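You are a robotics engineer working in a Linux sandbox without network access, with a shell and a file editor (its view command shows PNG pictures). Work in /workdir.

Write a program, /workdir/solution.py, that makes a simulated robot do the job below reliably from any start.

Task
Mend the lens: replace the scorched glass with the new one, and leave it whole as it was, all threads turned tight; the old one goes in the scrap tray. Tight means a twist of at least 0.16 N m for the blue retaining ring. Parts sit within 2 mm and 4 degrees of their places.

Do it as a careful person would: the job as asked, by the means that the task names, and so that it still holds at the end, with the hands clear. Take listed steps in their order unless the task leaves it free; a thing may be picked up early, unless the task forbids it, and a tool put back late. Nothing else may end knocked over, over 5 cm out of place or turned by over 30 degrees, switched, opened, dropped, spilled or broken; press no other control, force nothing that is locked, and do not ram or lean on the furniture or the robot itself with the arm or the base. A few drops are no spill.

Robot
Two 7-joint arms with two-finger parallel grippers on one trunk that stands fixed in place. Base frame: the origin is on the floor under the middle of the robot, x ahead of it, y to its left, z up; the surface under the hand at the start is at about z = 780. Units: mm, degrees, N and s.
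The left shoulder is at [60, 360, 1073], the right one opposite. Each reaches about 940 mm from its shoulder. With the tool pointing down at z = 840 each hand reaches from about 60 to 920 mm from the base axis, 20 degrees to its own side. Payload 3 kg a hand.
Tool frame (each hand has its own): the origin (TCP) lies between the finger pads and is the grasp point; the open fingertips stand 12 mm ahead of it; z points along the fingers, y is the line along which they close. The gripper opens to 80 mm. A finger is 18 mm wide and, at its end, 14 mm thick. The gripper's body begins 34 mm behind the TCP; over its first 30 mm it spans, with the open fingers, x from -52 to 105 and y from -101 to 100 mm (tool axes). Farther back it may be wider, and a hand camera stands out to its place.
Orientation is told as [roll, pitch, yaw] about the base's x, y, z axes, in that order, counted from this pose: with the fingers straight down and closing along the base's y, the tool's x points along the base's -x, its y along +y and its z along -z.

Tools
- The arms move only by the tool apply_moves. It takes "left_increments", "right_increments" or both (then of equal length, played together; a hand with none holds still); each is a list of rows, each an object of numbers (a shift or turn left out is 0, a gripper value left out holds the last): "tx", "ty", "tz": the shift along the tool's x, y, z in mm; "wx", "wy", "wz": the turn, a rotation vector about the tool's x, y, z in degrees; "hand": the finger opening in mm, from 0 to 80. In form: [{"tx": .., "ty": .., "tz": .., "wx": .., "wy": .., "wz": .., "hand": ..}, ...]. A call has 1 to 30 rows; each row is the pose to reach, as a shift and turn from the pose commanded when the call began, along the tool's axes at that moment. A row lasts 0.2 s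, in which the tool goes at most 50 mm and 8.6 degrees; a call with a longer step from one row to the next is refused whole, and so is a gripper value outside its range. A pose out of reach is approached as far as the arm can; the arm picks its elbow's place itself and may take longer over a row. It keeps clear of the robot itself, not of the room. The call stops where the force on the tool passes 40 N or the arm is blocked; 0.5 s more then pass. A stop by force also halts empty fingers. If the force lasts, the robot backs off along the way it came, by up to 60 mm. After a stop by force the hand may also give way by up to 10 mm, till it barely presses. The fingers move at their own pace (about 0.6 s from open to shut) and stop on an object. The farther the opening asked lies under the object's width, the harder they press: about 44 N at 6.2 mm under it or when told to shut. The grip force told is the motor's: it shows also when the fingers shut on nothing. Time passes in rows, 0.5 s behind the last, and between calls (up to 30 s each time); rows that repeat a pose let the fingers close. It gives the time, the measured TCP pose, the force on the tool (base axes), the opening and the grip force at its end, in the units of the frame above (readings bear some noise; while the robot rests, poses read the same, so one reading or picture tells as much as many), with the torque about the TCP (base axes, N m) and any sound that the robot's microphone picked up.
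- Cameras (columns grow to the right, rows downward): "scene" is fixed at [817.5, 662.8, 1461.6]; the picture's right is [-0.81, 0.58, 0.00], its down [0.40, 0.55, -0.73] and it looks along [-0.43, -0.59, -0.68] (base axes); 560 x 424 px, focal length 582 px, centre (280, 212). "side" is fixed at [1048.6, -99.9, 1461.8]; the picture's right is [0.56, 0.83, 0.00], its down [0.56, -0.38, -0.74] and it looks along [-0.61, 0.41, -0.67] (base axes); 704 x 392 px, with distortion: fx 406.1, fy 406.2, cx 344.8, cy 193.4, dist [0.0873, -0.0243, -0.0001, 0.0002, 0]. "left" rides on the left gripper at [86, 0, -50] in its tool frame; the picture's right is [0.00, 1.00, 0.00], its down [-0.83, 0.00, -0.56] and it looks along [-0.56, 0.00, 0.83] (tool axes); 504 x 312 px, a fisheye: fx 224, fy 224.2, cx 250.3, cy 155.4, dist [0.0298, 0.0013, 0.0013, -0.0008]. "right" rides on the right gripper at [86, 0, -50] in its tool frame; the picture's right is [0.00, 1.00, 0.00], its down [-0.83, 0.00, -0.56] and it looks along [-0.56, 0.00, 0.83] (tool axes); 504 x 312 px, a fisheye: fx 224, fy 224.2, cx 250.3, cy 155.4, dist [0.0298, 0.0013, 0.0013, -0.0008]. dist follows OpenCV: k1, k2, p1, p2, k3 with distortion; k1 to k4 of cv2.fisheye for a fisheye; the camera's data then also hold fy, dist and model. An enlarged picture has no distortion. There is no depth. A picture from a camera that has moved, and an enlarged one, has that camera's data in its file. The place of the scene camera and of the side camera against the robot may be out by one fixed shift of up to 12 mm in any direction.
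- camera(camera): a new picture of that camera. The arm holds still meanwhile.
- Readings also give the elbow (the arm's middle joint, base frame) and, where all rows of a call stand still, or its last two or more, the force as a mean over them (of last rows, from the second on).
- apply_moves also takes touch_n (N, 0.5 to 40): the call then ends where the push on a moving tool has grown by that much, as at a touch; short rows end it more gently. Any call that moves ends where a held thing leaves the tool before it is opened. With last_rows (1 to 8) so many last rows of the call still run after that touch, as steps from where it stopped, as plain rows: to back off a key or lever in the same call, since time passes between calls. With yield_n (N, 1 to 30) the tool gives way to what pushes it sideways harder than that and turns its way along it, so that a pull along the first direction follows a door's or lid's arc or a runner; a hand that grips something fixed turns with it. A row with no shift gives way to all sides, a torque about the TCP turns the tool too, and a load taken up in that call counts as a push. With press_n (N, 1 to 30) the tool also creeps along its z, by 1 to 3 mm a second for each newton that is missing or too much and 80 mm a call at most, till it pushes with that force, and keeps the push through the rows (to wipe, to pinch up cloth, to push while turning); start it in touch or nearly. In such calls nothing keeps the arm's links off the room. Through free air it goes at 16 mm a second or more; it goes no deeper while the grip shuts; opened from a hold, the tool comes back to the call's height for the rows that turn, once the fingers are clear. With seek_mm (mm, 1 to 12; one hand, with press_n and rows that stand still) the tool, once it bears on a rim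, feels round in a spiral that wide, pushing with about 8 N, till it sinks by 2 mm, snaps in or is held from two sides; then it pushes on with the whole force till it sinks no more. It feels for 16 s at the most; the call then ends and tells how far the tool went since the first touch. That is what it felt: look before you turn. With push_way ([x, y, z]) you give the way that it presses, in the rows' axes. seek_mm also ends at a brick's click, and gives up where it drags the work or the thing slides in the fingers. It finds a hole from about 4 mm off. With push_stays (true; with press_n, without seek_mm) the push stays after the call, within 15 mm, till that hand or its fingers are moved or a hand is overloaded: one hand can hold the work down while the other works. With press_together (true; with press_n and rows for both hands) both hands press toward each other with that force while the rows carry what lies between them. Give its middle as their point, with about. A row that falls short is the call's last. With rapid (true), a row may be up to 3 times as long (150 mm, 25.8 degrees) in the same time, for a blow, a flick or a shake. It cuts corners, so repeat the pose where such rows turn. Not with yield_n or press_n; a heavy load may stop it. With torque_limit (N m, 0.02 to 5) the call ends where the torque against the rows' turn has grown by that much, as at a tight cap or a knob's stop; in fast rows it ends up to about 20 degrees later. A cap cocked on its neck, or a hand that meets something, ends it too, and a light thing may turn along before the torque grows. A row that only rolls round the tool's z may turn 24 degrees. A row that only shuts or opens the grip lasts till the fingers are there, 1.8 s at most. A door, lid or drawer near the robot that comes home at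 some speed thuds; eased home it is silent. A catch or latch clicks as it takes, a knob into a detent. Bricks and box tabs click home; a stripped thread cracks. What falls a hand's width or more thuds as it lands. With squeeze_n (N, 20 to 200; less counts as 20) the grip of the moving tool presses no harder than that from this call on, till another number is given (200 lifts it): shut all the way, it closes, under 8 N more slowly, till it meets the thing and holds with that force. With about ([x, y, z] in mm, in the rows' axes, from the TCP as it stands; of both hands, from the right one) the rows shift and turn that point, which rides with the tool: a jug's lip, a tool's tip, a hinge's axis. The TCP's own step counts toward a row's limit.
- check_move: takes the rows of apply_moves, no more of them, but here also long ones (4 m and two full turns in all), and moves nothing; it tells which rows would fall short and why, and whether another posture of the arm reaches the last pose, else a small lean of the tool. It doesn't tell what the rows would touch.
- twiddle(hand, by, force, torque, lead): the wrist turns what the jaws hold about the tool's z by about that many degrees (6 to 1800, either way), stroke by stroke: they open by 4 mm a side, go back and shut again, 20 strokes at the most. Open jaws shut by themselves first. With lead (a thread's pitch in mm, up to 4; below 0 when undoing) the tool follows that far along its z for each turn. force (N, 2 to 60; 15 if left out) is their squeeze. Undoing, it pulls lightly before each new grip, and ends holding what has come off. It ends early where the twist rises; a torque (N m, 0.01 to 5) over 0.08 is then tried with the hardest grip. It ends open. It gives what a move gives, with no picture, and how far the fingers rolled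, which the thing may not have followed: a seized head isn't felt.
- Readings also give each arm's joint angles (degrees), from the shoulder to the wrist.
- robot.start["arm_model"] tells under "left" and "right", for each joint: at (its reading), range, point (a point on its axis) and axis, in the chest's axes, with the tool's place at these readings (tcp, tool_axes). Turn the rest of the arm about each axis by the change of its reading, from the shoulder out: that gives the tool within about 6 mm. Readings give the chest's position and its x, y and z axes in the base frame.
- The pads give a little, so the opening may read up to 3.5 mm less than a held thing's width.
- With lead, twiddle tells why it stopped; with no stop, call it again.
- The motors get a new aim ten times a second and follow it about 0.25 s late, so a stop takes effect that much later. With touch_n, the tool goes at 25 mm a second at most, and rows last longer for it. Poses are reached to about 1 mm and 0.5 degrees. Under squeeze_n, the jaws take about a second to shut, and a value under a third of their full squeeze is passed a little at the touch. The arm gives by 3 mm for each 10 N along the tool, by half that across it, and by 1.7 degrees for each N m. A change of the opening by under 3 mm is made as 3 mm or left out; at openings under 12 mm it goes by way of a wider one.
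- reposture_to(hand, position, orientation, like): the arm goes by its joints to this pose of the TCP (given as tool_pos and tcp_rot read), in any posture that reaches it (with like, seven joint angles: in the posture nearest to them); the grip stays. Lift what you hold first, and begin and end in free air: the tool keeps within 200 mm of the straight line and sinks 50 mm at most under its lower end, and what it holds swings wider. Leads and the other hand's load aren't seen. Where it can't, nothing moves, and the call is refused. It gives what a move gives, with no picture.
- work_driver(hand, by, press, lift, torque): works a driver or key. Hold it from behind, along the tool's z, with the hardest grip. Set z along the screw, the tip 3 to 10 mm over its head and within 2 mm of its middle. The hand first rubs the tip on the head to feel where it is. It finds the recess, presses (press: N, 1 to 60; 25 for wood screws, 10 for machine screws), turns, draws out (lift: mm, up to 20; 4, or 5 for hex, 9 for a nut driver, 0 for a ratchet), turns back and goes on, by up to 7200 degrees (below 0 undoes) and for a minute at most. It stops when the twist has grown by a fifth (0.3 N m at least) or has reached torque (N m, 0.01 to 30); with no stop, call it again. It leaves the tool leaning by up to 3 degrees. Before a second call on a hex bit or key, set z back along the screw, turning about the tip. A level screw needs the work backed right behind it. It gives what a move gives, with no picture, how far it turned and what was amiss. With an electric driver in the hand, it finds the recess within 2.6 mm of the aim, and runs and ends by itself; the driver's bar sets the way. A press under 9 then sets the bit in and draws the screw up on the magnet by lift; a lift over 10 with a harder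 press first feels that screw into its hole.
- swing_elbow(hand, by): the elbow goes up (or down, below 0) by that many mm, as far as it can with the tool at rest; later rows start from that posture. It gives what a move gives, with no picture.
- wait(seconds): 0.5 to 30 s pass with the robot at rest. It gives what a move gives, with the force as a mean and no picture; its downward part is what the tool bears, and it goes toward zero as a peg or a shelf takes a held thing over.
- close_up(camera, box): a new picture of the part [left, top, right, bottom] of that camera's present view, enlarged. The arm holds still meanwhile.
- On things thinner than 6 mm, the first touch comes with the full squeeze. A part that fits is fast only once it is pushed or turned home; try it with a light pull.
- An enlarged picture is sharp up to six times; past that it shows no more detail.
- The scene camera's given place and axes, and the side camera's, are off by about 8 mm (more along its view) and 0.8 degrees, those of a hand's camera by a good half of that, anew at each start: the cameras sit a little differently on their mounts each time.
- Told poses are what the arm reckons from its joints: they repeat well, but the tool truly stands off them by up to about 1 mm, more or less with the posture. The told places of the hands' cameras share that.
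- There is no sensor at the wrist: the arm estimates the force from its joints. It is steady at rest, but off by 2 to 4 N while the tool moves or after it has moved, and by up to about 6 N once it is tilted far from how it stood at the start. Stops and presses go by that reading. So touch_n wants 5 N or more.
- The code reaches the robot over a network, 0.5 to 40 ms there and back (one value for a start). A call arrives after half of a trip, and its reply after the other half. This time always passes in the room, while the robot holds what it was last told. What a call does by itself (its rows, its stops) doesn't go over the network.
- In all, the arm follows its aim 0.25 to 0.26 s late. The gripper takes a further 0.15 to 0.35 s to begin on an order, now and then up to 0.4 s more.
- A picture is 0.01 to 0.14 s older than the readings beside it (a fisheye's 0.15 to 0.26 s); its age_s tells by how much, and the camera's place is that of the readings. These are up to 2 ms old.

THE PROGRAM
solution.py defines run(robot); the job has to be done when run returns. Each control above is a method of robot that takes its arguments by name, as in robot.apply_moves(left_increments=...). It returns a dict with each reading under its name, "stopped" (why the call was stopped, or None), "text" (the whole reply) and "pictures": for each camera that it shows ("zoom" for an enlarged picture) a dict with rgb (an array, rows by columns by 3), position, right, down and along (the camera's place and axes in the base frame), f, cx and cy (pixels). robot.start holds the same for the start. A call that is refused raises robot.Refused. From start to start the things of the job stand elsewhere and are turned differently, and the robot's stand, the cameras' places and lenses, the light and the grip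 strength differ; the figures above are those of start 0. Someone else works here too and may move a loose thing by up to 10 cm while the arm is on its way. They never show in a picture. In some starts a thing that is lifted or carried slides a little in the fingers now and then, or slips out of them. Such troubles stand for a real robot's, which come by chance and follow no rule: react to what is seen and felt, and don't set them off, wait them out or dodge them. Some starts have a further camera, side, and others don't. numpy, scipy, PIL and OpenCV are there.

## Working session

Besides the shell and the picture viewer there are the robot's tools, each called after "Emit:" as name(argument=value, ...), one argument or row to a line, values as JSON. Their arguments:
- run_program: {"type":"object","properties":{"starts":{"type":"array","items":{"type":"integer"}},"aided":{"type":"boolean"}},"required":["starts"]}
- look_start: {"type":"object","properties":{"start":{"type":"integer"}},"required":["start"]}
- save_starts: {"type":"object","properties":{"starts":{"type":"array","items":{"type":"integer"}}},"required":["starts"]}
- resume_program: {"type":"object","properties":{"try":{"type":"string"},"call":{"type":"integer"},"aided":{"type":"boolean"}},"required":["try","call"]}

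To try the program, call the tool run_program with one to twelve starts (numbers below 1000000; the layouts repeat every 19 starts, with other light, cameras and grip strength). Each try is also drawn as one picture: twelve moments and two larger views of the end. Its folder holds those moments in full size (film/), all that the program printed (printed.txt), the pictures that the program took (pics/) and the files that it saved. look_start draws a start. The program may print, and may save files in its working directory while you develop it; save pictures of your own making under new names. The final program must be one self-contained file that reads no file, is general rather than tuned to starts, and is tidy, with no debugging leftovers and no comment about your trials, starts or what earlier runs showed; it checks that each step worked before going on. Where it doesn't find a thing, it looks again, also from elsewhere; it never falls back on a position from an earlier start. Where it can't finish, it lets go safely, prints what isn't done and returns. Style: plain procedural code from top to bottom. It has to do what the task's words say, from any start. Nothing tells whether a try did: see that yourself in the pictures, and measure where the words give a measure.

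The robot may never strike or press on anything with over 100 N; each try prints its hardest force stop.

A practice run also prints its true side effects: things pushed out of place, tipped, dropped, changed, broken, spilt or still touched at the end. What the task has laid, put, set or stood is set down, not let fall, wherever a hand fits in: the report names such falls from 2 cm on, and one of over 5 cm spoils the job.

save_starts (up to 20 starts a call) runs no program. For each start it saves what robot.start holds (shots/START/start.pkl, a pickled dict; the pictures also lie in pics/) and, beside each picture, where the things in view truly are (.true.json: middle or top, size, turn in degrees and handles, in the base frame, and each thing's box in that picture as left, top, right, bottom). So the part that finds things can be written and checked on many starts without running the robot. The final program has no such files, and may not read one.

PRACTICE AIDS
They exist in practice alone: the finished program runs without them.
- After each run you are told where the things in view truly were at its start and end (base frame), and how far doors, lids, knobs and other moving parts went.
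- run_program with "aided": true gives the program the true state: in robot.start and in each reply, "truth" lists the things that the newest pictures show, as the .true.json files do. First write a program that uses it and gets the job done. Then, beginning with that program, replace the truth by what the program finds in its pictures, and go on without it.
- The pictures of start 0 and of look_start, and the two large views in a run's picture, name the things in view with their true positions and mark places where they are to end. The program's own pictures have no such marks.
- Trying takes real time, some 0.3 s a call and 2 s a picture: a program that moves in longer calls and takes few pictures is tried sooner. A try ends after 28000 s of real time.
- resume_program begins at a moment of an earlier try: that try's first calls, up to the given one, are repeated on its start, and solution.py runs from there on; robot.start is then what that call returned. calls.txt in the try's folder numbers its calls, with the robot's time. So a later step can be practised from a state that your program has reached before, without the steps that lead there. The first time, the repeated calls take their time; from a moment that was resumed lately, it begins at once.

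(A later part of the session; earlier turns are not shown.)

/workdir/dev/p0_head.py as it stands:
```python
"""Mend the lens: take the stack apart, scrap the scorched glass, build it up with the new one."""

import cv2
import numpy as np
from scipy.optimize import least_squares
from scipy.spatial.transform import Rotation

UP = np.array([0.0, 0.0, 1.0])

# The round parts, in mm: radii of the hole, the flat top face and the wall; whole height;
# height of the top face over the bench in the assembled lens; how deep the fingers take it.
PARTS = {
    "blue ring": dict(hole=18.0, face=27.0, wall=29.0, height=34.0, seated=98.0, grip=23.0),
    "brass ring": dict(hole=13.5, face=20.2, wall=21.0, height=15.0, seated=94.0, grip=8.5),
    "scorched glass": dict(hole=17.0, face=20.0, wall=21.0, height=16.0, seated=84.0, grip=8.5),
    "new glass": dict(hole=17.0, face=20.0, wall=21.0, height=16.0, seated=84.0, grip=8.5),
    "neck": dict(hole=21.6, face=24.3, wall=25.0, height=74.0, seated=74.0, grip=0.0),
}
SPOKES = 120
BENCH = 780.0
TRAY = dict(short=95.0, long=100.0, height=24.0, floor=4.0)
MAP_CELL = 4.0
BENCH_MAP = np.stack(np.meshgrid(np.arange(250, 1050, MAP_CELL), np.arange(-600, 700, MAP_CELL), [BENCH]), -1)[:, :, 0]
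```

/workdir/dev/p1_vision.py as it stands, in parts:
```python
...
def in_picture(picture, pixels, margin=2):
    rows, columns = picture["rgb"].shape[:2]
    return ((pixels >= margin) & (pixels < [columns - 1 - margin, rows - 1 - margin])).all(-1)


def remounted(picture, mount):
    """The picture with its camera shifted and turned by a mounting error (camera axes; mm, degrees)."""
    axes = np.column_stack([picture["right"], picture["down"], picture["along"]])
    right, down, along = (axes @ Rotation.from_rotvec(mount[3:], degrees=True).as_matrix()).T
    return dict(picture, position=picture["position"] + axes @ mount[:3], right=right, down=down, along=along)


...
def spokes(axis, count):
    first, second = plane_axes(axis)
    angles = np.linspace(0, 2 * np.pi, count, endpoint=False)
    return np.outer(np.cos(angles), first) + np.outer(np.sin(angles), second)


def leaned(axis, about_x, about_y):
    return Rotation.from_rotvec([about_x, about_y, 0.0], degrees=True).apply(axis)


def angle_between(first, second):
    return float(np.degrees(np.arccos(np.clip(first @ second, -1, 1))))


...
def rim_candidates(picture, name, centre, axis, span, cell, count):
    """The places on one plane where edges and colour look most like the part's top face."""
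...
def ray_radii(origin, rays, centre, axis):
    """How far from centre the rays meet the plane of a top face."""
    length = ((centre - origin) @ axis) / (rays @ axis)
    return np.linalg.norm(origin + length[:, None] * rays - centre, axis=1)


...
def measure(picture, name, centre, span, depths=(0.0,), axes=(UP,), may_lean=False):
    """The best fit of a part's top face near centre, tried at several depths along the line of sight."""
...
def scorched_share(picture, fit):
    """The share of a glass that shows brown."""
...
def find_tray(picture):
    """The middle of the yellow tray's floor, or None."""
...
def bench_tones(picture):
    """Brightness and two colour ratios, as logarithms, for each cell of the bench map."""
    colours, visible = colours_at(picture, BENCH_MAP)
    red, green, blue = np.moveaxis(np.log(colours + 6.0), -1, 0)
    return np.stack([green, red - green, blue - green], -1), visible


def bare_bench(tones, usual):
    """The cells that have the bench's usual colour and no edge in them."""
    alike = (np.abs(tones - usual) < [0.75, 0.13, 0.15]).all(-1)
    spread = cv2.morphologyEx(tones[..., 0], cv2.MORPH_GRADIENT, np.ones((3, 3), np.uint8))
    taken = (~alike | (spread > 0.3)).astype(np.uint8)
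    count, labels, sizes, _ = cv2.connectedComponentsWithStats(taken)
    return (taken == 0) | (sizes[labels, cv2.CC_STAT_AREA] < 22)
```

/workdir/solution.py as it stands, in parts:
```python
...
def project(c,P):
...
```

View /tmp/m.png

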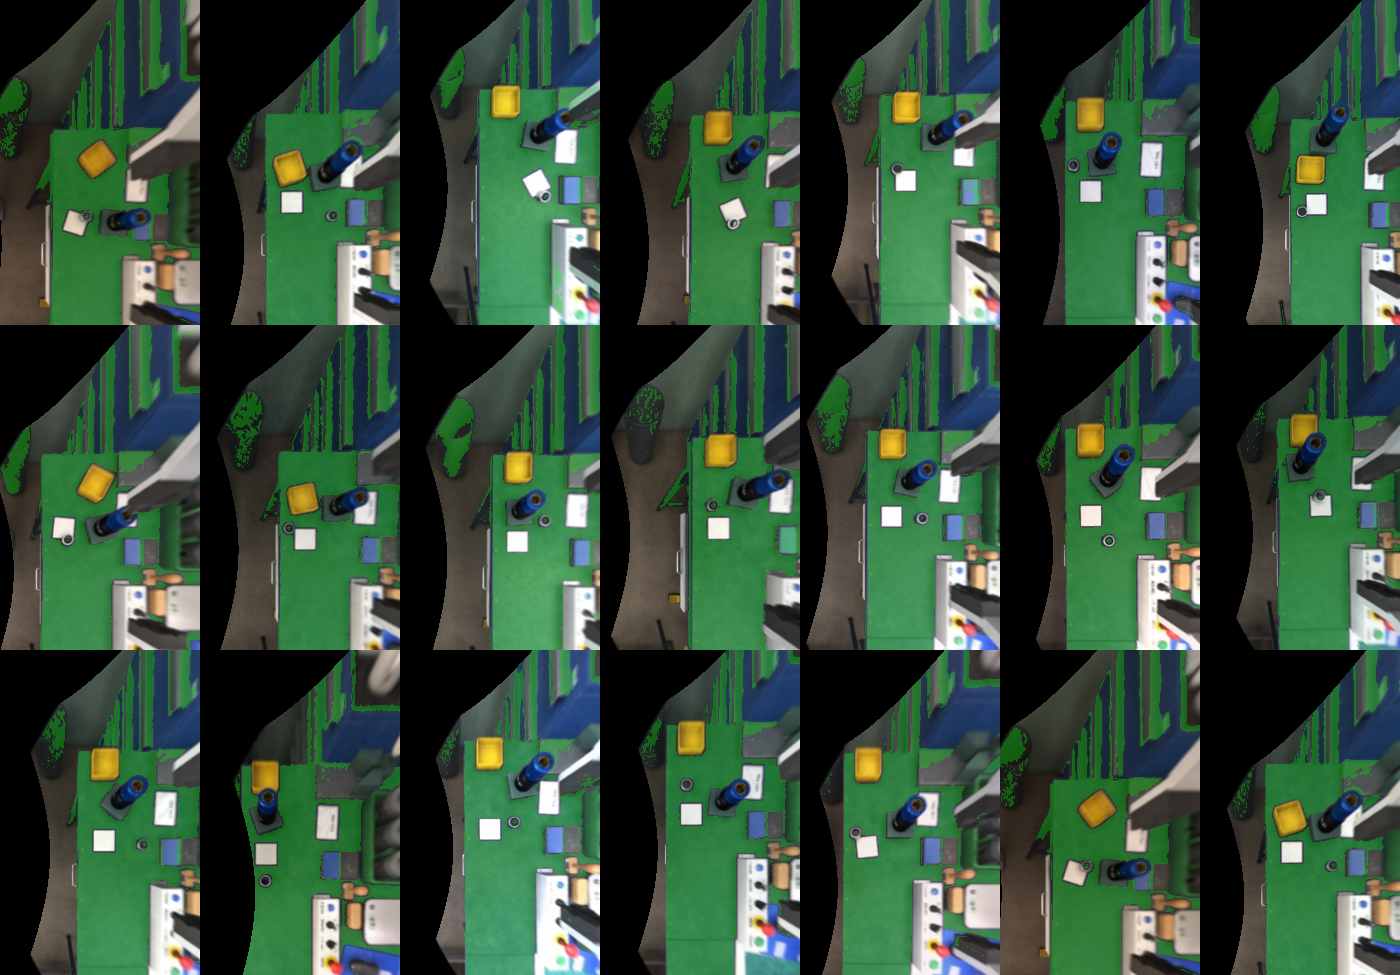

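```bash
cd /workdir; cat >> dev/p0_head.py <<'E'

HANDS = ("left", "right")
SIDE = {"left": 1, "right": -1}
SHOULDER = {"left": np.array([60.0, 360.0]), "right": np.array([60.0, -360.0])}
REACH = 796.0
FINGERTIP = 12.0
TRAVEL_HEIGHT = BENCH + 155.0
TOUCH = 6.0
PITCH = 1.5

# What the program knows: the last readings, the cameras, the places of things, the lens's parts.
known = {}
E
cat > dev/p2_motion.py <<'E'


# ---------------------------------------------------------------- moving the arms

def noted(reply):
    known["reading"] = reply
    return reply


def facing(yaw, axis=UP):
    """Tool axes for a yaw about the vertical, with the fingers pointing against axis."""
    lean = Rotation.align_vectors([axis], [UP])[0]
    return (lean * Rotation.from_euler("z", yaw, degrees=True)).as_matrix() @ np.diag([-1.0, 1.0, -1.0])


def tool_pose(hand, reading=None):
    reading = reading or known["reading"]
    turn = Rotation.from_euler("xyz", reading[hand + "_tcp_rot"], degrees=True)
    return np.array(reading[hand + "_tool_pos"], float), turn.as_matrix() @ facing(0)


def finger_gap(hand):
    return known["reading"][hand + "_finger_gap"]


def stretch(hand, place):
    return np.linalg.norm(np.asarray(place)[..., :2] - SHOULDER[hand], axis=-1)


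def bearing_of(hand, place):
    x, y = place[:2] - SHOULDER[hand]
    return float(np.degrees(np.arctan2(y, x)))


def yaw_of(hand, place, axes):
    """The tool's yaw, counted without a jump through the range of the wrist."""
    bearing = bearing_of(hand, place)
    yaw = np.degrees(np.arctan2(-axes[1, 0], -axes[0, 0]))
    return bearing + SIDE[hand] * ((SIDE[hand] * (yaw - bearing) + 225) % 360 - 225)


def rows_to(hand, position, axes, step):
    here, present = tool_pose(hand)
    shift = present.T @ (position - here)
    turn = Rotation.from_matrix(present.T @ axes).as_rotvec(degrees=True)
    count = int(np.clip(np.ceil(max(np.linalg.norm(shift) / step, np.linalg.norm(turn) / 8)), 1, 27))
    return [dict(zip(("tx", "ty", "tz", "wx", "wy", "wz"), (np.r_[shift, turn] * row / count).tolist()))
            for row in range(1, count + 1)]


def move(robot, hand, position, axes=None, step=30.0, rest=0, **options):
    """One straight move to a pose in the base frame; true if nothing stopped it."""
    rows = rows_to(hand, position, tool_pose(hand)[1] if axes is None else axes, step)
    rows += rows[-1:] * rest
    return not noted(robot.apply_moves(**{hand + "_increments": rows}, **options))["stopped"]


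def set_fingers(robot, hand, opening, **options):
    rows = [{"hand": float(opening)}] * 4
    noted(robot.apply_moves(**{hand + "_increments": rows}, **options))


def rise(robot, hand, height, step=20.0):
    position = tool_pose(hand)[0]
    return position[2] > height - 3 or move(robot, hand, np.r_[position[:2], height], step=step)


def glide(robot, hand, position, axes):
    """Go up, across above everything on the bench, and down to a pose; true on arrival."""
    here, present = tool_pose(hand)
    first, last = yaw_of(hand, here, present), yaw_of(hand, position, axes)
    if np.linalg.norm(position[:2] - here[:2]) > 20 or abs(last - first) > 20:
        if not rise(robot, hand, TRAVEL_HEIGHT):
            return False
        start, end = tool_pose(hand)[0], np.r_[position[:2], max(position[2], TRAVEL_HEIGHT)]
        legs = int(abs(last - first) // 120) + 1
        for leg in range(1, legs + 1):
            share = leg / legs
            turned = axes if leg == legs else facing(first + share * (last - first))
            if not move(robot, hand, start + share * (end - start), turned, rest=1):
                return False
        if position[2] >= TRAVEL_HEIGHT:
            return np.linalg.norm(tool_pose(hand)[0] - position) < 6
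    return move(robot, hand, position, axes, step=20, rest=1) and np.linalg.norm(tool_pose(hand)[0] - position) < 6


def go_home(robot, hand):
    home = np.array([400.0, SIDE[hand] * 400.0, BENCH + 320.0])
    return np.linalg.norm(tool_pose(hand)[0] - home) < 10 or glide(robot, hand, home, facing(0))


def travel(robot, hand, position, axes):
    """Glide to a pose with the other hand out of the way."""
    go_home(robot, HANDS[hand == "left"])
    return glide(robot, hand, position, axes)


def feel_down(robot, hand, goal, axes, step, beyond=0.0):
    """Go along the fingers to goal, or that much beyond it, until a touch; how far short of goal it ended."""
    for _ in range(2):
        free = move(robot, hand, goal + beyond * axes[:, 2], axes, step=step, touch_n=TOUCH)
        short = float((goal - tool_pose(hand)[0]) @ axes[:, 2])
        if free or short < 1.5:
            break
    return short


def grip_yaw(hand, place, opening):
    """The yaw that keeps the gripper's body off the lens and the fingers over bare bench."""
    crowded = cv2.GaussianBlur(1 - known["bare"].astype(np.float32), (0, 0), 1.5)
    along, across = np.meshgrid([-9.0, 0.0, 9.0], np.outer([-1, 1], opening / 2 + np.array([2, 9, 16])).ravel())
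    fingers = np.column_stack([along.ravel(), across.ravel()])
    body = np.array([(x, y) for x in range(-50, 110, 20) for y in range(-100, 101, 20)])
    choices = []
    for wrist in range(-185, 100, 10):
        yaw = bearing_of(hand, place) + SIDE[hand] * wrist
        flat = facing(yaw)[:2, :2]
        x, y = flat.T @ (known["place"]["lens"] - place)[:2]
        room = np.hypot(max(-52 - x, x - 105, 0), max(abs(y) - 101, 0)) - 35
        cost = 3 * max(0, 25 - room) + abs(wrist) / 20
        for outline, weight in ((fingers, 40), (body, 15)):
            cells = np.rint((place[:2] + outline @ flat.T - BENCH_MAP[0, 0, :2]) / MAP_CELL).astype(int)
            column, row = np.clip(cells, 0, np.array(crowded.shape[::-1]) - 1).T
            cost += weight * crowded[row, column].mean()
        choices.append((cost, yaw))
    return min(choices)[1]
E
cat > dev/p3_look.py <<'E'


# ---------------------------------------------------------------- looking

def camera_now(robot, camera):
    """The camera's data for the present pose of its hand."""
    picture = robot.start["pictures"][camera]
    if camera not in HANDS:
        return picture
    (position, axes), (first_position, first_axes) = tool_pose(camera), tool_pose(camera, robot.start)
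    turn = axes @ first_axes.T
    moved = {key: turn @ picture[key] for key in ("right", "down", "along")}
    moved["position"] = position + turn @ (picture["position"] - first_position)
    return remounted(dict(picture, **moved), known["mount"].get(camera, np.zeros(6)))


def overview(robot, camera):
    """A whole picture; that of a calibrated hand camera also renews the map of bare bench."""
    picture = robot.camera(camera=camera)["pictures"][camera]
    if camera not in known["mount"]:
        return picture
    picture = remounted(picture, known["mount"][camera])
    tones, visible = bench_tones(picture)
    sight = BENCH_MAP - picture["position"]
    visible &= np.linalg.norm(sight[..., :2], axis=-1) < 1.3 * -sight[..., 2]
    visible &= sight @ picture["down"] < (0.03 if known["held"] else 0.25) * (sight @ picture["along"])
    sample = visible & known["bare"]
    if sample.sum() < 500:
        near = np.linalg.norm(BENCH_MAP[..., :2] - known["place"]["lens"][:2], axis=-1) < 240
        sample = visible & near & (tones[..., 2] > tones[..., 1] + 0.05)
    if sample.sum() > 200:
        known["bare"][visible] = bare_bench(tones, np.median(tones[sample], axis=0))[visible]
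    return picture


def close_up(robot, camera, centre, radius):
    """An enlarged picture of a level disc, or None if its middle is out of view."""
    view = camera_now(robot, camera)
    if not in_picture(view, project(view, centre), 8):
        return None
    size = np.array(view["rgb"].shape[1::-1])
    pixels = np.clip(project(view, centre + radius * spokes(UP, 24)), 0, size)
    middle, half = (pixels.min(0) + pixels.max(0)) / 2, max(np.ptp(pixels, axis=0).max() / 2, 36)
    box = np.r_[np.maximum(middle - half, 0), np.minimum(middle + half, size)]
    picture = robot.close_up(camera=camera, box=[int(edge) for edge in box])["pictures"]["zoom"]
    return remounted(picture, known["mount"].get(camera, np.zeros(6)))


def place_of(name):
    """Where the middle of a part's top face was last seen."""
    if name in known["stack"]:
        return np.r_[known["place"]["lens"][:2], BENCH + PARTS[name]["seated"]]
    return known["place"][name]


def remember(name, fit):
    known["place"]["lens" if name in known["stack"] else name] = fit["centre"]


def look(robot, camera, name, guess, span, depths=(0.0,), axes=(UP,)):
    """Measure a part near guess in an enlarged picture; None unless it is clearly that part."""
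    picture = close_up(robot, camera, guess, PARTS[name]["wall"] + span + 3)
    if picture is None:
        return None
    fit = measure(picture, name, guess, span, depths, axes, may_lean=len(axes) > 1)
    if fit is None or fit["score"] < 0.4:
        return None
    if "glass" in name and (scorched_share(picture, fit) > 0.2) != (name == "scorched glass"):
        return None
    return dict(fit, picture=picture)


def leanings(axis, *angles):
    return [axis] + [leaned(axis, *angle * way[:2]) for angle in angles for way in spokes(UP, 8)]


def look_closely(robot, hand, name, span):
    """Measure a part from above it, wherever it stands: in the lens, on the bench or on an edge."""
    if name in known["stack"]:
        return look(robot, hand, name, place_of(name), span, (0.0, -2.0, 2.0, -4.0, -6.0), leanings(UP, 6))
    return look(robot, hand, name, place_of(name), span, (0.0, -2.5, 2.5, -5.0, 5.0), leanings(UP, 5, 10))


def spot(robot, camera, name):
    """Find a part or the tray anywhere in a camera's view and remember its place; true if found."""
    picture = overview(robot, camera)
    if name == "tray":
        place = find_tray(picture)
        if place is not None:
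            known["place"]["tray"] = place
        return place is not None
    part = PARTS[name]
    tops = [part["seated"]] if name in known["stack"] else [part["height"] + 2, part["height"] + 20]
    candidates = [candidate for top in tops for candidate in
                  rim_candidates(picture, name, BENCH_MAP.mean((0, 1)) + top * UP, UP, 480, 1.5, 5)]
    tried = []
    for score, place, _ in sorted(candidates, key=lambda candidate: -candidate[0]):
        sight = (place - picture["position"]) / np.linalg.norm(place - picture["position"])
        if score < 0.2 or len(tried) == 5 or any(angle_between(sight, other) < 1 for other in tried):
            continue
        tried.append(sight)
        loose = name not in known["stack"]
        fit = look(robot, camera, name, place, 8, np.arange(-16, 17, 4.0), leanings(UP, 10) if loose else (UP,))
        if fit and abs(fit["centre"][2] - place[2]) < 30:
            if camera not in known["mount"]:
                fit["centre"] = place
            remember(name, fit)
            return True
    return False


def search(robot, name, hand=None):
    """Look for a thing with every camera, then with the hands from other places; true if found."""
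    fixed = [camera for camera in ("scene", "side") if camera in robot.start["pictures"]]
    if any(spot(robot, camera, name) for camera in ([hand] if hand else []) + fixed):
        return True
    for x, y in ((560, 120), (680, 60), (460, 200), (640, 300), (560, -60)):
        for viewer in [hand] if known["held"] else HANDS:
            travel(robot, viewer, np.array([x, SIDE[viewer] * y, BENCH + 280]), facing(0))
            if spot(robot, viewer, name):
                return True
        if any(spot(robot, camera, name) for camera in fixed):
            return True
    return False


def calibrate(robot, hand):
    """Learn how the hand's camera sits on its mount from views of the blue ring; true on success."""
    ring = place_of("blue ring")
    station = ring.copy()
    station[:2] += (SHOULDER[hand] - ring[:2]) * max(0, 1 - (REACH - 25) / stretch(hand, ring))
    known["mount"].pop(hand, None)
    views = []
    guess = ring
    for height, wrist in ((110, 0), (110, 70), (45, 70), (45, -70), (110, -70)):
        travel(robot, hand, station + height * UP, facing(bearing_of(hand, station) + wrist))
        fit = look(robot, hand, "blue ring", guess, 22 if views else 40, np.arange(-20, 21, 1.6))
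        if fit:
            views.append(fit)
            guess = np.r_[fit["centre"][:2], ring[2]]
        elif not views:
            return False
    if len(views) < 4:
        return False

    def misfit(values):
        misses = [values[:3] / 4, values[3:6] / 0.4]
        for view in views:
            told, true = view["picture"], remounted(view["picture"], values[:6])
            turn = sum(np.outer(told[key], true[key]) for key in ("right", "down", "along"))
            for rays, key in zip(view["rays"], ("hole", "face")):
                radii = ray_radii(true["position"], rays @ turn, np.r_[values[6:], ring[2]], UP)
                misses.append(radii - PARTS["blue ring"][key])
        return np.concatenate(misses)

    result = least_squares(misfit, np.r_[np.zeros(6), guess[:2]], loss="soft_l1", f_scale=0.3)
    known["place"]["lens"] = np.r_[result.x[6:], ring[2]]
    if np.percentile(np.abs(result.fun), 90) > 0.8:
        return False
    known["mount"][hand] = result.x[:6]
    return True


def survey(robot, hand):
    """Map the bare bench on a hand's side of the lens."""
    lens = known["place"]["lens"]
    for back, aside in ((130, 170), (130, 20)):
        travel(robot, hand, np.array([min(lens[0] - back, 600), lens[1] + SIDE[hand] * aside, BENCH + 280]), facing(0))
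        overview(robot, hand)


def free_spot(name, hands, wish=None):
    """A bare place on the bench for a part, within reach of the hands; None if there is none."""
    wall = PARTS[name]["wall"]
    room = cv2.distanceTransform(np.pad(known["bare"], 1).astype(np.uint8), cv2.DIST_L2, 5)[1:-1, 1:-1] * MAP_CELL
    _, labels, sizes, _ = cv2.connectedComponentsWithStats((room > 8).astype(np.uint8))
    on_bench = sizes[labels, cv2.CC_STAT_AREA] * MAP_CELL ** 2 > 12000
    far = np.max([stretch(hand, BENCH_MAP) for hand in hands], axis=0)
    from_lens = np.linalg.norm(BENCH_MAP[..., :2] - known["place"]["lens"][:2], axis=-1)
    cost = 6 * np.maximum(0, wall + 34 - room) + np.maximum(0, 165 - from_lens) + 0.5 * np.maximum(0, far - 740)
    cost += 0.15 * from_lens if wish is None else 1.5 * np.linalg.norm(BENCH_MAP[..., :2] - wish[:2], axis=-1)
    cost[~on_bench | (room < wall + 12) | (far > REACH - 8) | (from_lens < 115)] = np.inf
    best = np.unravel_index(cost.argmin(), cost.shape)
    return BENCH_MAP[best].copy() if np.isfinite(cost[best]) else None
E
cat > dev/p4_work.py <<'E'


# ---------------------------------------------------------------- handling parts

def holds(hand, name):
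    return abs(finger_gap(hand) - (2 * PARTS[name]["wall"] - 1.5)) < 3.5


def in_hand(robot, hand, name):
    """The middle and the axis of the held part's top face in the tool's frame, or None."""
    position, axes = tool_pose(hand)
    guess = position + axes[:, 2] * (FINGERTIP - PARTS[name]["grip"])
    fit = look(robot, hand, name, guess, 8, (0.0, 1.5, -1.5, 3.0, -3.0, 4.5, 6.0), leanings(-axes[:, 2], 5, 10))
    return fit and (axes.T @ (fit["centre"] - position), axes.T @ fit["axis"])


def carrying_pose(hold, yaw, top):
    """The tool pose that puts a held part upright with the middle of its top face at top."""
    centre, axis = hold
    axes = facing(yaw)
    if angle_between(axes @ axis, UP) > 0.7:
        axes = Rotation.align_vectors([UP], [axes @ axis])[0].as_matrix() @ axes
    return top - axes @ centre, axes


def can_reach(robot, hand, position, axes):
    reply = robot.check_move(**{hand + "_increments": rows_to(hand, position, axes, 40)})
    print("CHECK", reply)
    return True


def let_go(robot, hand, name, clearance=8.0):
    """Open the fingers and draw the hand straight up."""
    set_fingers(robot, hand, min(80, 2 * (PARTS[name]["wall"] + clearance)))
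    known["held"] = None
    position, axes = tool_pose(hand)
    move(robot, hand, position - 45 * axes[:, 2], step=12, rest=1)


def hover(robot, hand, name, height):
    """Go over a part and measure it, finding it anew if it is gone; the fit and the yaw, or None."""
    for _ in range(4):
        place = place_of(name)
        if stretch(hand, place) > REACH + 12:
            return None
        if name in known["stack"]:
            yaw = bearing_of(hand, place)
        else:
            yaw = grip_yaw(hand, place, 2 * PARTS[name]["wall"] + 16)
        travel(robot, hand, place + height * UP, facing(yaw))
        fit = look_closely(robot, hand, name, 22)
        if fit:
            remember(name, fit)
            if np.linalg.norm(fit["centre"][:2] - place[:2]) < 10:
                return fit, yaw
        elif not search(robot, name, hand):
            return None
    return None


def grip(robot, hand, name):
    """Close the fingers on a part's wall, squarely and to the right depth; true if it is held."""
    part = PARTS[name]
    found = hover(robot, hand, name, 85)
    if not found:
        return False
    fit, yaw = found
    if name not in known["stack"]:
        overview(robot, hand)
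        yaw = grip_yaw(hand, fit["centre"], 2 * part["wall"] + 16)
        travel(robot, hand, fit["centre"] + 85 * UP, facing(yaw))
    set_fingers(robot, hand, min(80, 2 * part["wall"] + 18))
    axis = fit["axis"] if angle_between(fit["axis"], UP) > 2 else UP
    axes = facing(yaw, axis)
    if axis is not UP and not can_reach(robot, hand, fit["centre"], axes):
        axis, axes = UP, facing(yaw)
    if feel_down(robot, hand, fit["centre"] + 28 * axis, axes, 5) > 3:
        return False
    fit = look(robot, hand, name, fit["centre"], 8, (0.0, -1.5, 1.5), leanings(fit["axis"], 4))
    if not fit:
        return False
    remember(name, fit)
    goal = fit["centre"] + (FINGERTIP - part["grip"]) * axis
    move(robot, hand, fit["centre"] + (FINGERTIP + 5) * axis, axes, step=8, touch_n=TOUCH)
    if feel_down(robot, hand, goal, axes, 3) > 2:
        return False
    set_fingers(robot, hand, 0, squeeze_n=60)
    hold = holds(hand, name) and in_hand(robot, hand, name)
    if not hold or np.linalg.norm(hold[0][:2]) > 2.5:
        let_go(robot, hand, name)
        return False
    known["held"] = name
    return True


def unscrew(robot, hand):
    """Turn the gripped blue ring until it comes off its thread; true if it is then held."""
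    for _ in range(3):
        reply = noted(robot.twiddle(hand=hand, by=-1200, force=30, lead=-PITCH))
        if reply["stopped"]:
            break
    return holds(hand, "blue ring") and "come off" in (reply["stopped"] or "")


def pick_up(robot, hand, name):
    """Take a part off the lens or off the bench and lift it clear; true if it is held."""
    if not grip(robot, hand, name):
        rise(robot, hand, TRAVEL_HEIGHT)
        return False
    if name == "blue ring" and name in known["stack"] and not unscrew(robot, hand):
        let_go(robot, hand, name, 11)
        return False
    position, axes = tool_pose(hand)
    move(robot, hand, position - 30 * axes[:, 2], step=5)
    if name in known["stack"]:
        known["place"][name] = place_of(name)
        known["stack"].remove(name)
    return holds(hand, name)


def stand_on(robot, hand, name, floor, yaw):
    """Lower the held part until it stands on a level floor, and let go; true if it did."""
    top = floor + PARTS[name]["height"] * UP
    hold = in_hand(robot, hand, name) or (np.array([0, 0, FINGERTIP - PARTS[name]["grip"]]), -UP)
    goal, axes = carrying_pose(hold, yaw, top)
    if angle_between(hold[1], -UP) > 3 and not can_reach(robot, hand, goal, axes):
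        goal, axes = carrying_pose((hold[0], -UP), yaw, top)
    move(robot, hand, np.r_[goal[:2], tool_pose(hand)[0][2]], axes)
    stood = feel_down(robot, hand, goal + 10 * UP, axes, 5) < 3
    stood = stood and -5 < feel_down(robot, hand, goal, axes, 2, beyond=7) < 7
    if not stood or not holds(hand, name):
        rise(robot, hand, TRAVEL_HEIGHT)
        return False
    known["place"][name] = tool_pose(hand)[0] + axes @ hold[0]
    let_go(robot, hand, name, 5.5)
    return True


def set_aside(robot, hand, name, hands):
    """Stand the held part on bare bench where the given hands reach it; true if it stands there."""
    place = free_spot(name, hands)
    for _ in range(6):
        if place is None:
            survey(robot, hand)
            place = free_spot(name, hands)
        if place is None or not holds(hand, name):
            return False
        yaw = grip_yaw(hand, place, 2 * PARTS[name]["wall"] + 16)
        travel(robot, hand, np.r_[place[:2], TRAVEL_HEIGHT], facing(yaw))
        if not holds(hand, name):
            return False
        overview(robot, hand)
        planned, place = place, free_spot(name, hands, place)
        if place is not None and np.linalg.norm(place - planned) < 15:
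            if stand_on(robot, hand, name, place, yaw):
                return True
            known["bare"][np.linalg.norm(BENCH_MAP - place, axis=-1) < 25] = False
            place = free_spot(name, hands)
    return False


def put_in_tray(robot, hand, name):
    """Stand the held part in the middle of the tray; true if it stands there."""
    for _ in range(5):
        planned = known["place"]["tray"]
        if stretch(hand, planned) > REACH + 12:
            return False
        yaw = grip_yaw(hand, planned, 56)
        travel(robot, hand, np.r_[planned[:2], TRAVEL_HEIGHT + 20], facing(yaw))
        if not holds(hand, name):
            return False
        if not spot(robot, hand, "tray"):
            if not search(robot, "tray", hand):
                return False
        elif np.linalg.norm(known["place"]["tray"] - planned) < 15:
            if stand_on(robot, hand, name, known["place"]["tray"], yaw):
                return True
    return False


def seat(robot, hand, name):
    """Lower the held part into or onto the top of the lens; true once it is down, still in the fingers."""
    below = known["stack"][-1]
    lead_in = PARTS[below]["seated"] - (PARTS[name]["seated"] - PARTS[name]["height"])
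    for _ in range(4):
        found = holds(hand, name) and hover(robot, hand, below, 95 if name == "blue ring" else 80)
        hold = found and holds(hand, name) and in_hand(robot, hand, name)
        if not hold or angle_between(hold[1], -UP) > 4:
            return False
        fit, yaw = found
        goal, axes = carrying_pose(hold, yaw, np.r_[fit["centre"][:2], BENCH + PARTS[name]["seated"]])
        if feel_down(robot, hand, goal + (lead_in + 4) * UP, axes, 5) < 2:
            short = feel_down(robot, hand, goal, axes, 1.5, beyond=4)
            print("SEAT", name, short, tool_pose(hand)[0] - goal)
            allowed = 6.0 if name == "blue ring" else 1.5
            if short > allowed and holds(hand, name):
                noted(robot.apply_moves(**{hand + "_increments": [{}] * 3}, press_n=8, seek_mm=3))
                short = float(tool_pose(hand)[0][2] - goal[2])
                print("SEEK", name, short, tool_pose(hand)[0] - goal)
            if -3 < short < allowed and holds(hand, name):
                return True
        rise(robot, hand, TRAVEL_HEIGHT, step=8)
    return False
E
cat > dev/p5_main.py <<'E'


def screw_on(robot, hand):
    for _ in range(3):
        reply = noted(robot.twiddle(hand=hand, by=1200, force=30, lead=PITCH, torque=0.25))
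        if reply["stopped"]:
            break
    return True


def fit_in_lens(robot, hand, name):
    if not seat(robot, hand, name):
        return False
    if name == "blue ring":
        screw_on(robot, hand)
    let_go(robot, hand, name, 11)
    known["stack"].append(name)
    found = hover(robot, hand, name, 50)
    print("SEATED", name, found and (found[0]["centre"], found[0]["axis"]))
    return True


def bring(robot, name, goal):
    """Take a part to the "bench", the "tray" or the "lens"; true when it is there."""
    for _ in range(8):
        places = [place_of(name)] + ([] if goal == "bench" else [known["place"][goal]])
        hands = [hand for hand in HANDS if hand in known["mount"]]
        hand = min(hands, key=lambda hand: stretch(hand, places).max())
        relay = stretch(hand, places).max() > REACH
        if relay:
            hand = min(hands, key=lambda hand: stretch(hand, places[0]))
        if pick_up(robot, hand, name):
            if goal == "bench":
                done = set_aside(robot, hand, name, [hand])
            elif relay:
                done = False
            else:
                done = put_in_tray(robot, hand, name) if goal == "tray" else fit_in_lens(robot, hand, name)
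            if done:
                return True
            if holds(hand, name) and not set_aside(robot, hand, name, hands if relay else [hand]):
                return False
        if known["held"]:
            known["held"] = None
            set_fingers(robot, hand, 80)
            if not search(robot, name, hand):
                return False
    return False


def prepare(robot):
    if not all(search(robot, name) for name in ("blue ring", "new glass", "tray")):
        return False
    for hand in sorted(HANDS, key=lambda hand: -stretch(hand, known["place"]["lens"])):
        for _ in range(3):
            if calibrate(robot, hand):
                survey(robot, hand)
                break
            if not search(robot, "blue ring", hand):
                return False
    return bool(known["mount"])


def run(robot):
    known.update(reading=robot.start, mount={}, place={}, held=None, bare=np.zeros(BENCH_MAP.shape[:2], bool),
                 stack=["neck", "scorched glass", "brass ring", "blue ring"])
    if prepare(robot):
        for name, goal in (("blue ring", "bench"), ("brass ring", "bench"), ("scorched glass", "tray"),
                           ("new glass", "lens"), ("brass ring", "lens"), ("blue ring", "lens")):
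            if not bring(robot, name, goal):
                print("Not done:", name, goal)
                break
    for hand in HANDS:
        go_home(robot, hand)
E
cat > dev/hooks.py <<'E'


# ======== development hooks ========
import time as _time, pickle as _pickle, os as _os
np.set_printoptions(precision=2, suppress=True, linewidth=200)
_log = open("log.txt", "w")
_n = [0]
_depth = [0]
def _say(*a):
    print("%3d" % _n[0], " " * _depth[0], *a, file=_log, flush=True)
_print = print
def print(*a, **k):
    if "file" in k: return _print(*a, **k)
    _say("PRINT", *a)
    if not str(a[0]).isupper(): _print(*a)
class _Proxy:
    def __init__(s, r): s._r = r; s.start = r.start; s.Refused = r.Refused
    def __getattr__(s, m):
        f = getattr(s._r, m)
        def g(**k):
            if _os.path.exists("/nonexistent"): pass
            _n[0] += 1
            if m in ("twiddle",): _pickle.dump(_plain(), open("known_%d.pkl" % _n[0], "wb"))
            r = f(**k)
            if "left_tool_pos" in r:
                h = k.get("hand") or ("left" if "left_increments" in k else "right")
                ex = [l for l in r["text"].split("\n") if not l.startswith(("left", "right", "chest", "time", "stopped"))]
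                st = (r["stopped"] or "").replace("; the commanded pose now lies on the row's line, as far along as the tool got", "").replace("the force on the tool changed by as much as was asked", "touch")
                _say(".", m[:5], h[0], {a: b for a, b in k.items() if "incr" not in a and a != "hand"} or "", "t%.0f" % r["time"], r[h + "_tool_pos"], r[h + "_tcp_rot"], "F", r[h + "_contact_force"], "Mz", r[h + "_moment"][2], "gap", r[h + "_finger_gap"], r[h + "_gripper_force"], st, ex or "")
            return r
        return g
def _plain():
    return {k: (v if k != "reading" else None) for k, v in known.items()}
def _short(v):
    if isinstance(v, dict) and "score" in v: return "fit(%s tilt %s s%.2f)" % (v["centre"], v["axis"][:2] * 57.3, v["score"])
    if isinstance(v, tuple): return "(" + ", ".join(_short(x) for x in v) + ")"
    if isinstance(v, (float, np.floating)): return "%.2f" % v
    return str(v)
def _trace(name, enter=True):
    f = globals()[name]
    def g(*a, **k):
        args = " ".join(x for x in a if isinstance(x, str))
        if enter: _say(">", name, args); _depth[0] += 1
        t = _time.process_time()
        r = f(*a, **k)
        if enter: _depth[0] -= 1
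        _say("<", name, args, _short(r), "" if enter else "%.1fs" % (_time.process_time() - t))
        if name == "measure":
            _pickle.dump((({x: y for x, y in a[0].items() if x != "smooth"},) + a[1:], k), open("m_%03d.pkl" % _n[0], "wb"))
        if name == "calibrate": _say("   mount", known["mount"], known["place"])
        if name == "free_spot": cv2.imwrite("bare_%03d.png" % _n[0], known["bare"].astype(np.uint8) * 255)
        return r
    globals()[name] = g
for _f in "bring pick_up grip seat set_aside put_in_tray search calibrate unscrew screw_on fit_in_lens".split():
    if _f in globals(): _trace(_f)
for _f in "measure scorched_share in_hand spot free_spot find_tray grip_yaw".split(): _trace(_f, False)
_run = run
def run(robot):
    try: _run(_Proxy(robot))
    finally: _pickle.dump(_plain(), open("known_end.pkl", "wb"))
E
cat > build.sh <<'E'
#!/bin/bash
cd /workdir
if [ "$1" = final ]; then cat dev/p[0-9]_*.py > solution.py; else cat dev/p[0-9]_*.py dev/hooks.py $1 > solution.py; fi
python3 -m py_compile solution.py
E
chmod +x build.sh; ./build.sh
```

```text
(no output)
```

Emit:
run_program(
  starts=[0],
)

```text
start 0: the program ran to its end; ended at 448 s after 189 calls; force stops 0; side effects: none; picture: runs/007_start0/film.png
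truly, at the start (base frame, mm): lens barrel middle [697.0, 294.0, 817.0], turned -85.0 degrees; new glass middle [587.0, 269.0, 793.0], turned 157.0 degrees; brass pressure ring middle [697.0, 294.0, 866.0], turned -85.0 degrees; blue retaining ring middle [697.0, 294.0, 861.0], turned -85.0 degrees; scorched glass middle [697.0, 294.0, 856.0], turned -85.0 degrees; lens scrap top [631.0, 47.0, 784.0], turned 54.0 degrees; scrap tray middle [631.0, 47.0, 792.0], turned 54.0 degrees; white lot card middle [805.0, 140.0, 781.0], turned -87.0 degrees; white optics pad middle [557.0, 292.0, 782.0], turned -72.0 degrees; enamel mug middle [910.0, -220.0, 910.0], turned 110.0 degrees
truly, at the end (base frame, mm): lens barrel middle [697.0, 293.0, 817.0], turned -88.0 degrees; new glass middle [698.0, 294.0, 856.0], turned 145.0 degrees; brass pressure ring middle [698.0, 294.0, 866.0], turned -88.0 degrees; blue retaining ring middle [697.0, 293.0, 861.0], turned -81.0 degrees; scorched glass middle [630.0, 46.0, 792.0], turned -102.0 degrees; lens scrap top [631.0, 47.0, 784.0], turned 54.0 degrees; white optics pad middle [557.0, 292.0, 782.0], turned -72.0 degrees
truly, parts that move: blue reset button slides from 0 (shut) to 2 (open) mm: -0 at the start, -0 to -0 on the way, -0 at the end; keyboard drawer slides from 0 (shut) to 240 (open) mm: 0 at the start, 0 to 0 on the way, 0 at the end; grade dial turns from -45 (shut) to 45 (open) degrees: -45 at the start, -45 to -45 on the way, -45 at the end; extractor switch turns from -40 (shut) to 40 (open) degrees: 40 at the start, 40 to 40 on the way, 40 at the end; bench scale tare button slides from 0 (shut) to 2 (open) mm: -0 at the start, -0 to -0 on the way, -0 at the end; gauge plunger slides from 0 (shut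) to 10 (open) mm: -0 at the start, -0 to -0 on the way, -0 at the end
```

```bash
cd /workdir; R=runs/007_start0; grep -v '\. apply' $R/log.txt | cut -c1-230
```

```text
  0  > search blue ring
  2   < measure blue ring fit([700.66 294.13 889.65] tilt [0.51 0.04] s0.93) 0.1s
  2   < spot scene blue ring True 0.3s
  2  < search blue ring True 
  2  > search new glass
  4   < measure new glass fit([589.1  267.2  811.13] tilt [0.62 0.18] s0.92) 0.5s
  4   < scorched_share  0.00 0.0s
  4   < spot scene new glass True 0.7s
  4  < search new glass True 
  4  > search tray
  5   < find_tray  [630.91  33.07 784.  ] 0.1s
  5   < spot scene tray True 0.1s
  5  < search tray True 
  5  > calibrate right
  8   < measure blue ring fit([697.57 295.52 875.  ] tilt [ 0.59 -0.31] s0.55) 0.6s
 10   < measure blue ring fit([696.91 295.31 874.96] tilt [0.21 0.27] s0.85) 0.4s
 12   < measure blue ring fit([697.09 295.81 874.81] tilt [0.25 0.42] s0.72) 0.5s
 17   < measure blue ring fit([698.34 293.67 877.1 ] tilt [ 0.16 -0.7 ] s0.69) 0.6s
 19   < measure blue ring fit([698.08 294.8  877.3 ] tilt [ 0.11 -0.81] s0.87) 0.3s
 19  < calibrate right True 
 19     mount {'right': array([-1.67, -1.26, -1.96, -0.52,  0.62, -1.74])} {'lens': array([694.09, 297.73, 878.  ]), 'new glass': array([585., 258., 798.]), 'tray': array([630.91,  33.07, 784.  ])}
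 23  > calibrate left
 26   < measure blue ring fit([694.99 292.91 875.8 ] tilt [0.34 0.64] s0.74) 0.7s
 28   < measure blue ring fit([697.39 290.66 875.82] tilt [-0.01  0.37] s0.88) 0.3s
 30   < measure blue ring fit([697.7  291.69 875.49] tilt [0.17 0.  ] s0.84) 0.5s
 35   < measure blue ring fit([696.   295.67 874.99] tilt [-0.01 -0.55] s0.86) 0.4s
 37   < measure blue ring fit([696.49 296.13 875.66] tilt [ 0.01 -0.64] s0.91) 0.4s
 37  < calibrate left True 
 37     mount {'right': array([-1.67, -1.26, -1.96, -0.52,  0.62, -1.74]), 'left': array([ 1.05,  2.62, -0.77, -0.3 , -0.02, -0.05])} {'lens': array([697.81, 293.84, 878.  ]), 'new glass': array([585., 258., 798.]), 'tray': array(
 41  > bring blue ring bench
 41   > pick_up left blue ring
 41    > grip left blue ring
 43     < measure blue ring fit([697.45 294.05 877.28] tilt [0.29 0.08] s0.86) 0.6s
 46     < measure blue ring fit([697.79 294.01 878.28] tilt [ 0.07 -0.  ] s0.93) 0.2s
 50     < measure blue ring fit([697.97 294.06 878.17] tilt [ 0.08 -0.01] s0.85) 1.2s
 50     < in_hand left blue ring ([ -0.37  -0.24 -10.67], [ 0. -0. -1.]) 1.2s
 50    < grip left blue ring True 
 50    > unscrew left
 51     . twidd l {'by': -1200, 'force': 30, 'lead': -1.5} t130 [698.1, 294.0, 871.0] [-0.5, 0.3, 124.9] F [-2.4, 0.3, -0.6] Mz -0.04 gap 72.0 0.0  ['fingers rolled: -850.0', 'strokes: 6']
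 52     . twidd l {'by': -1200, 'force': 30, 'lead': -1.5} t162 [698.4, 293.8, 878.0] [0.0, -0.1, 125.2] F [-0.3, 0.0, 0.1] Mz -0.08 gap 57.0 26.3 it has come off its thread and is still held ['fingers rolled: -360.0', 'strokes: 3
 52    < unscrew left True 
 53   < pick_up left blue ring True 
 53   > set_aside left blue ring
 53    < free_spot blue ring [650. 452. 780.] 0.0s
 53    < grip_yaw left 13.86 0.0s
 56    < free_spot blue ring [650. 452. 780.] 0.0s
 57    < measure blue ring fit([649.23 452.39 944.51] tilt [0.49 1.36] s0.87) 0.9s
 57    < in_hand left blue ring ([-0.29 -0.3  -9.41], [-0.02  0.02 -1.  ]) 1.0s
 62   < set_aside left blue ring True 
 62  < bring blue ring bench True 
 62  > bring brass ring bench
 62   > pick_up left brass ring
 62    > grip left brass ring
 65     < measure brass ring fit([697.99 293.51 874.24] tilt [-0.05  0.06] s0.90) 0.3s
 68     < measure brass ring fit([698.27 293.71 874.55] tilt [0.13 0.03] s0.97) 0.2s
 72     < measure brass ring fit([698.09 294.38 874.08] tilt [0.1 0. ] s0.88) 0.6s
 72     < in_hand left brass ring ([-0.03 -0.41  4.22], [-0. -0. -1.]) 0.6s
 72    < grip left brass ring True 
 73   < pick_up left brass ring True 
 73   > set_aside left brass ring
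 73    < free_spot brass ring [630. 444. 780.] 0.0s
 73    < grip_yaw left 13.38 0.0s
 76    < free_spot brass ring [562. 444. 780.] 0.0s
 76    < grip_yaw left 4.50 0.0s
 78    < free_spot brass ring [562. 444. 780.] 0.0s
 79    < measure brass ring fit([562.08 443.75 930.5 ] tilt [0.08 0.15] s0.87) 0.6s
 79    < in_hand left brass ring ([-0.14 -0.35  4.  ], [-0.01 -0.   -1.  ]) 0.6s
 84   < set_aside left brass ring True 
 84  < bring brass ring bench True 
 84  > bring scorched glass tray
 84   > pick_up left scorched glass
 84    > grip left scorched glass
 87     < measure scorched glass fit([697.76 293.64 863.56] tilt [-0.12  0.12] s0.89) 0.3s
 87     < scorched_share  0.90 0.0s
 90     < measure scorched glass fit([698.35 293.79 864.14] tilt [0.05 0.06] s0.96) 0.2s
 90     < scorched_share  0.88 0.0s
 94     < measure scorched glass fit([697.95 293.64 864.3 ] tilt [0.12 0.01] s0.95) 0.7s
 94     < scorched_share  0.79 0.0s
 94     < in_hand left scorched glass ([ 0.83 -0.45  3.3 ], [-0.01  0.   -1.  ]) 0.7s
 94    < grip left scorched glass True 
 95   < pick_up left scorched glass True 
 95   > put_in_tray left scorched glass
 95    < grip_yaw left -24.80 0.0s
 98    < find_tray  [630.93  45.21 784.  ] 0.1s
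 98    < spot left tray True 0.1s
 99    < measure scorched glass fit([628.99  32.69 951.87] tilt [ 0.5  -0.02] s0.91) 0.7s
 99    < scorched_share  0.82 0.0s
 99    < in_hand left scorched glass ([ 0.64 -0.3   3.24], [-0.01  0.   -1.  ]) 0.7s
104   < put_in_tray left scorched glass True 
104  < bring scorched glass tray True 
104  > bring new glass lens
104   > pick_up left new glass
104    > grip left new glass
104     < grip_yaw left 14.01 0.0s
108     < measure new glass fit([588.23 268.94 800.99] tilt [0.   0.06] s0.96) 0.6s
108     < scorched_share  0.00 0.0s
108     < grip_yaw left 15.22 0.0s
110     < measure new glass fit([587.97 269.36 800.96] tilt [0.05 0.01] s0.97) 0.5s
110     < scorched_share  0.00 0.0s
111     < grip_yaw left 5.26 0.0s
115     < measure new glass fit([587.9  268.91 800.98] tilt [-0.06  0.12] s0.93) 0.2s
115     < scorched_share  0.00 0.0s
119     < measure new glass fit([588.37 268.14 801.21] tilt [0.14 0.06] s0.92) 0.6s
119     < scorched_share  0.00 0.0s
119     < in_hand left new glass ([-0.66 -0.22  3.39], [-0.  0. -1.]) 0.7s
119    < grip left new glass True 
120   < pick_up left new glass True 
120   > fit_in_lens left new glass
120    > seat left new glass
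124     < measure neck fit([699.16 293.41 852.57] tilt [0.21 0.02] s0.81) 0.7s
125     < measure new glass fit([699.88 293.56 931.31] tilt [-0.07  0.14] s0.94) 0.7s
125     < scorched_share  0.00 0.0s
125     < in_hand left new glass ([-1.02 -0.53  3.5 ], [-0.  0. -1.]) 0.7s
128     PRINT SEAT new glass 4.903594739186019 [-0.4  -0.05  4.9 ]
129     PRINT SEEK new glass 0.0035947391860418065 [-0.3   0.45  0.  ]
129    < seat left new glass True 
133    < measure new glass fit([698.53 293.99 865.11] tilt [-0.21  0.35] s0.91) 0.3s
133    < scorched_share  0.00 0.0s
133    PRINT SEATED new glass (array([698.53, 293.99, 865.11]), array([-0.  ,  0.01,  1.  ]))
133   < fit_in_lens left new glass True 
133  < bring new glass lens True 
133  > bring brass ring lens
133   > pick_up left brass ring
133    > grip left brass ring
133     < grip_yaw left 4.57 0.0s
137     < measure brass ring fit([561.71 444.9  795.07] tilt [ 0.07 -0.02] s0.96) 0.6s
138     < grip_yaw left 4.60 0.0s
142     < measure brass ring fit([562.18 445.35 794.67] tilt [0.05 0.03] s0.92) 0.2s
146     < measure brass ring fit([562.19 444.74 795.01] tilt [0.07 0.05] s0.86) 0.7s
146     < in_hand left brass ring ([ 0.23 -0.24  2.79], [-0.  0. -1.]) 0.7s
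146    < grip left brass ring True 
147   < pick_up left brass ring True 
147   > fit_in_lens left brass ring
147    > seat left brass ring
150     < measure new glass fit([698.23 293.69 863.35] tilt [-0.05  0.15] s0.90) 0.3s
150     < scorched_share  0.00 0.0s
151     < measure brass ring fit([697.83 292.99 940.74] tilt [ 0.12 -0.01] s0.80) 0.9s
151     < in_hand left brass ring ([ 0.35 -0.15  2.96], [-0. -0. -1.]) 0.9s
153     PRINT SEAT brass ring 0.3431952598738235 [ 0.31 -0.    0.34]
153    < seat left brass ring True 
157    < measure brass ring fit([698.67 293.91 873.9 ] tilt [0.15 0.01] s0.93) 0.3s
157    PRINT SEATED brass ring (array([698.67, 293.91, 873.9 ]), array([0., 0., 1.]))
157   < fit_in_lens left brass ring True 
157  < bring brass ring lens True 
157  > bring blue ring lens
157   > pick_up left blue ring
157    > grip left blue ring
157     < grip_yaw left 13.84 0.0s
161     < measure blue ring fit([650.19 451.28 813.79] tilt [ 0.03 -0.01] s0.95) 1.0s
162     < grip_yaw left 13.79 0.0s
166     < measure blue ring fit([649.78 450.73 812.96] tilt [-0.01  0.05] s0.96) 0.2s
170     < measure blue ring fit([650.21 450.8  814.26] tilt [0.01 0.01] s0.88) 0.9s
170     < in_hand left blue ring ([  0.04  -0.03 -12.36], [ 0.    0.01 -1.  ]) 0.9s
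170    < grip left blue ring True 
171   < pick_up left blue ring True 
171   > fit_in_lens left blue ring
171    > seat left blue ring
174     < measure brass ring fit([699.03 294.2  873.76] tilt [-0.11 -0.03] s0.91) 0.3s
175     < measure blue ring fit([699.27 293.74 981.63] tilt [0.13 0.55] s0.89) 0.9s
175     < in_hand left blue ring ([ -0.49  -0.45 -12.73], [ 0.    0.01 -1.  ]) 0.9s
178     PRINT SEAT blue ring 8.225621445822298 [-0.19 -0.31  8.23]
179     PRINT SEEK blue ring 3.6256214458222757 [-0.39 -0.71  3.63]
179    < seat left blue ring True 
179    > screw_on left
180     . twidd l {'by': 1200, 'force': 30, 'lead': 1.5, 'torque': 0.25} t434 [698.3, 293.7, 864.6] [0.3, 0.5, -126.6] F [0.1, 0.6, 1.1] Mz -0.06 gap 72.0 0.0 the twist at the wrist rose to the torque asked for ['fingers rolled: 1
180    < screw_on left True 
187    < measure blue ring fit([698.38 293.35 878.62] tilt [0.09 0.07] s0.87) 0.5s
187    PRINT SEATED blue ring (array([698.38, 293.35, 878.62]), array([0., 0., 1.]))
187   < fit_in_lens left blue ring True 
187  < bring blue ring lens True 
```

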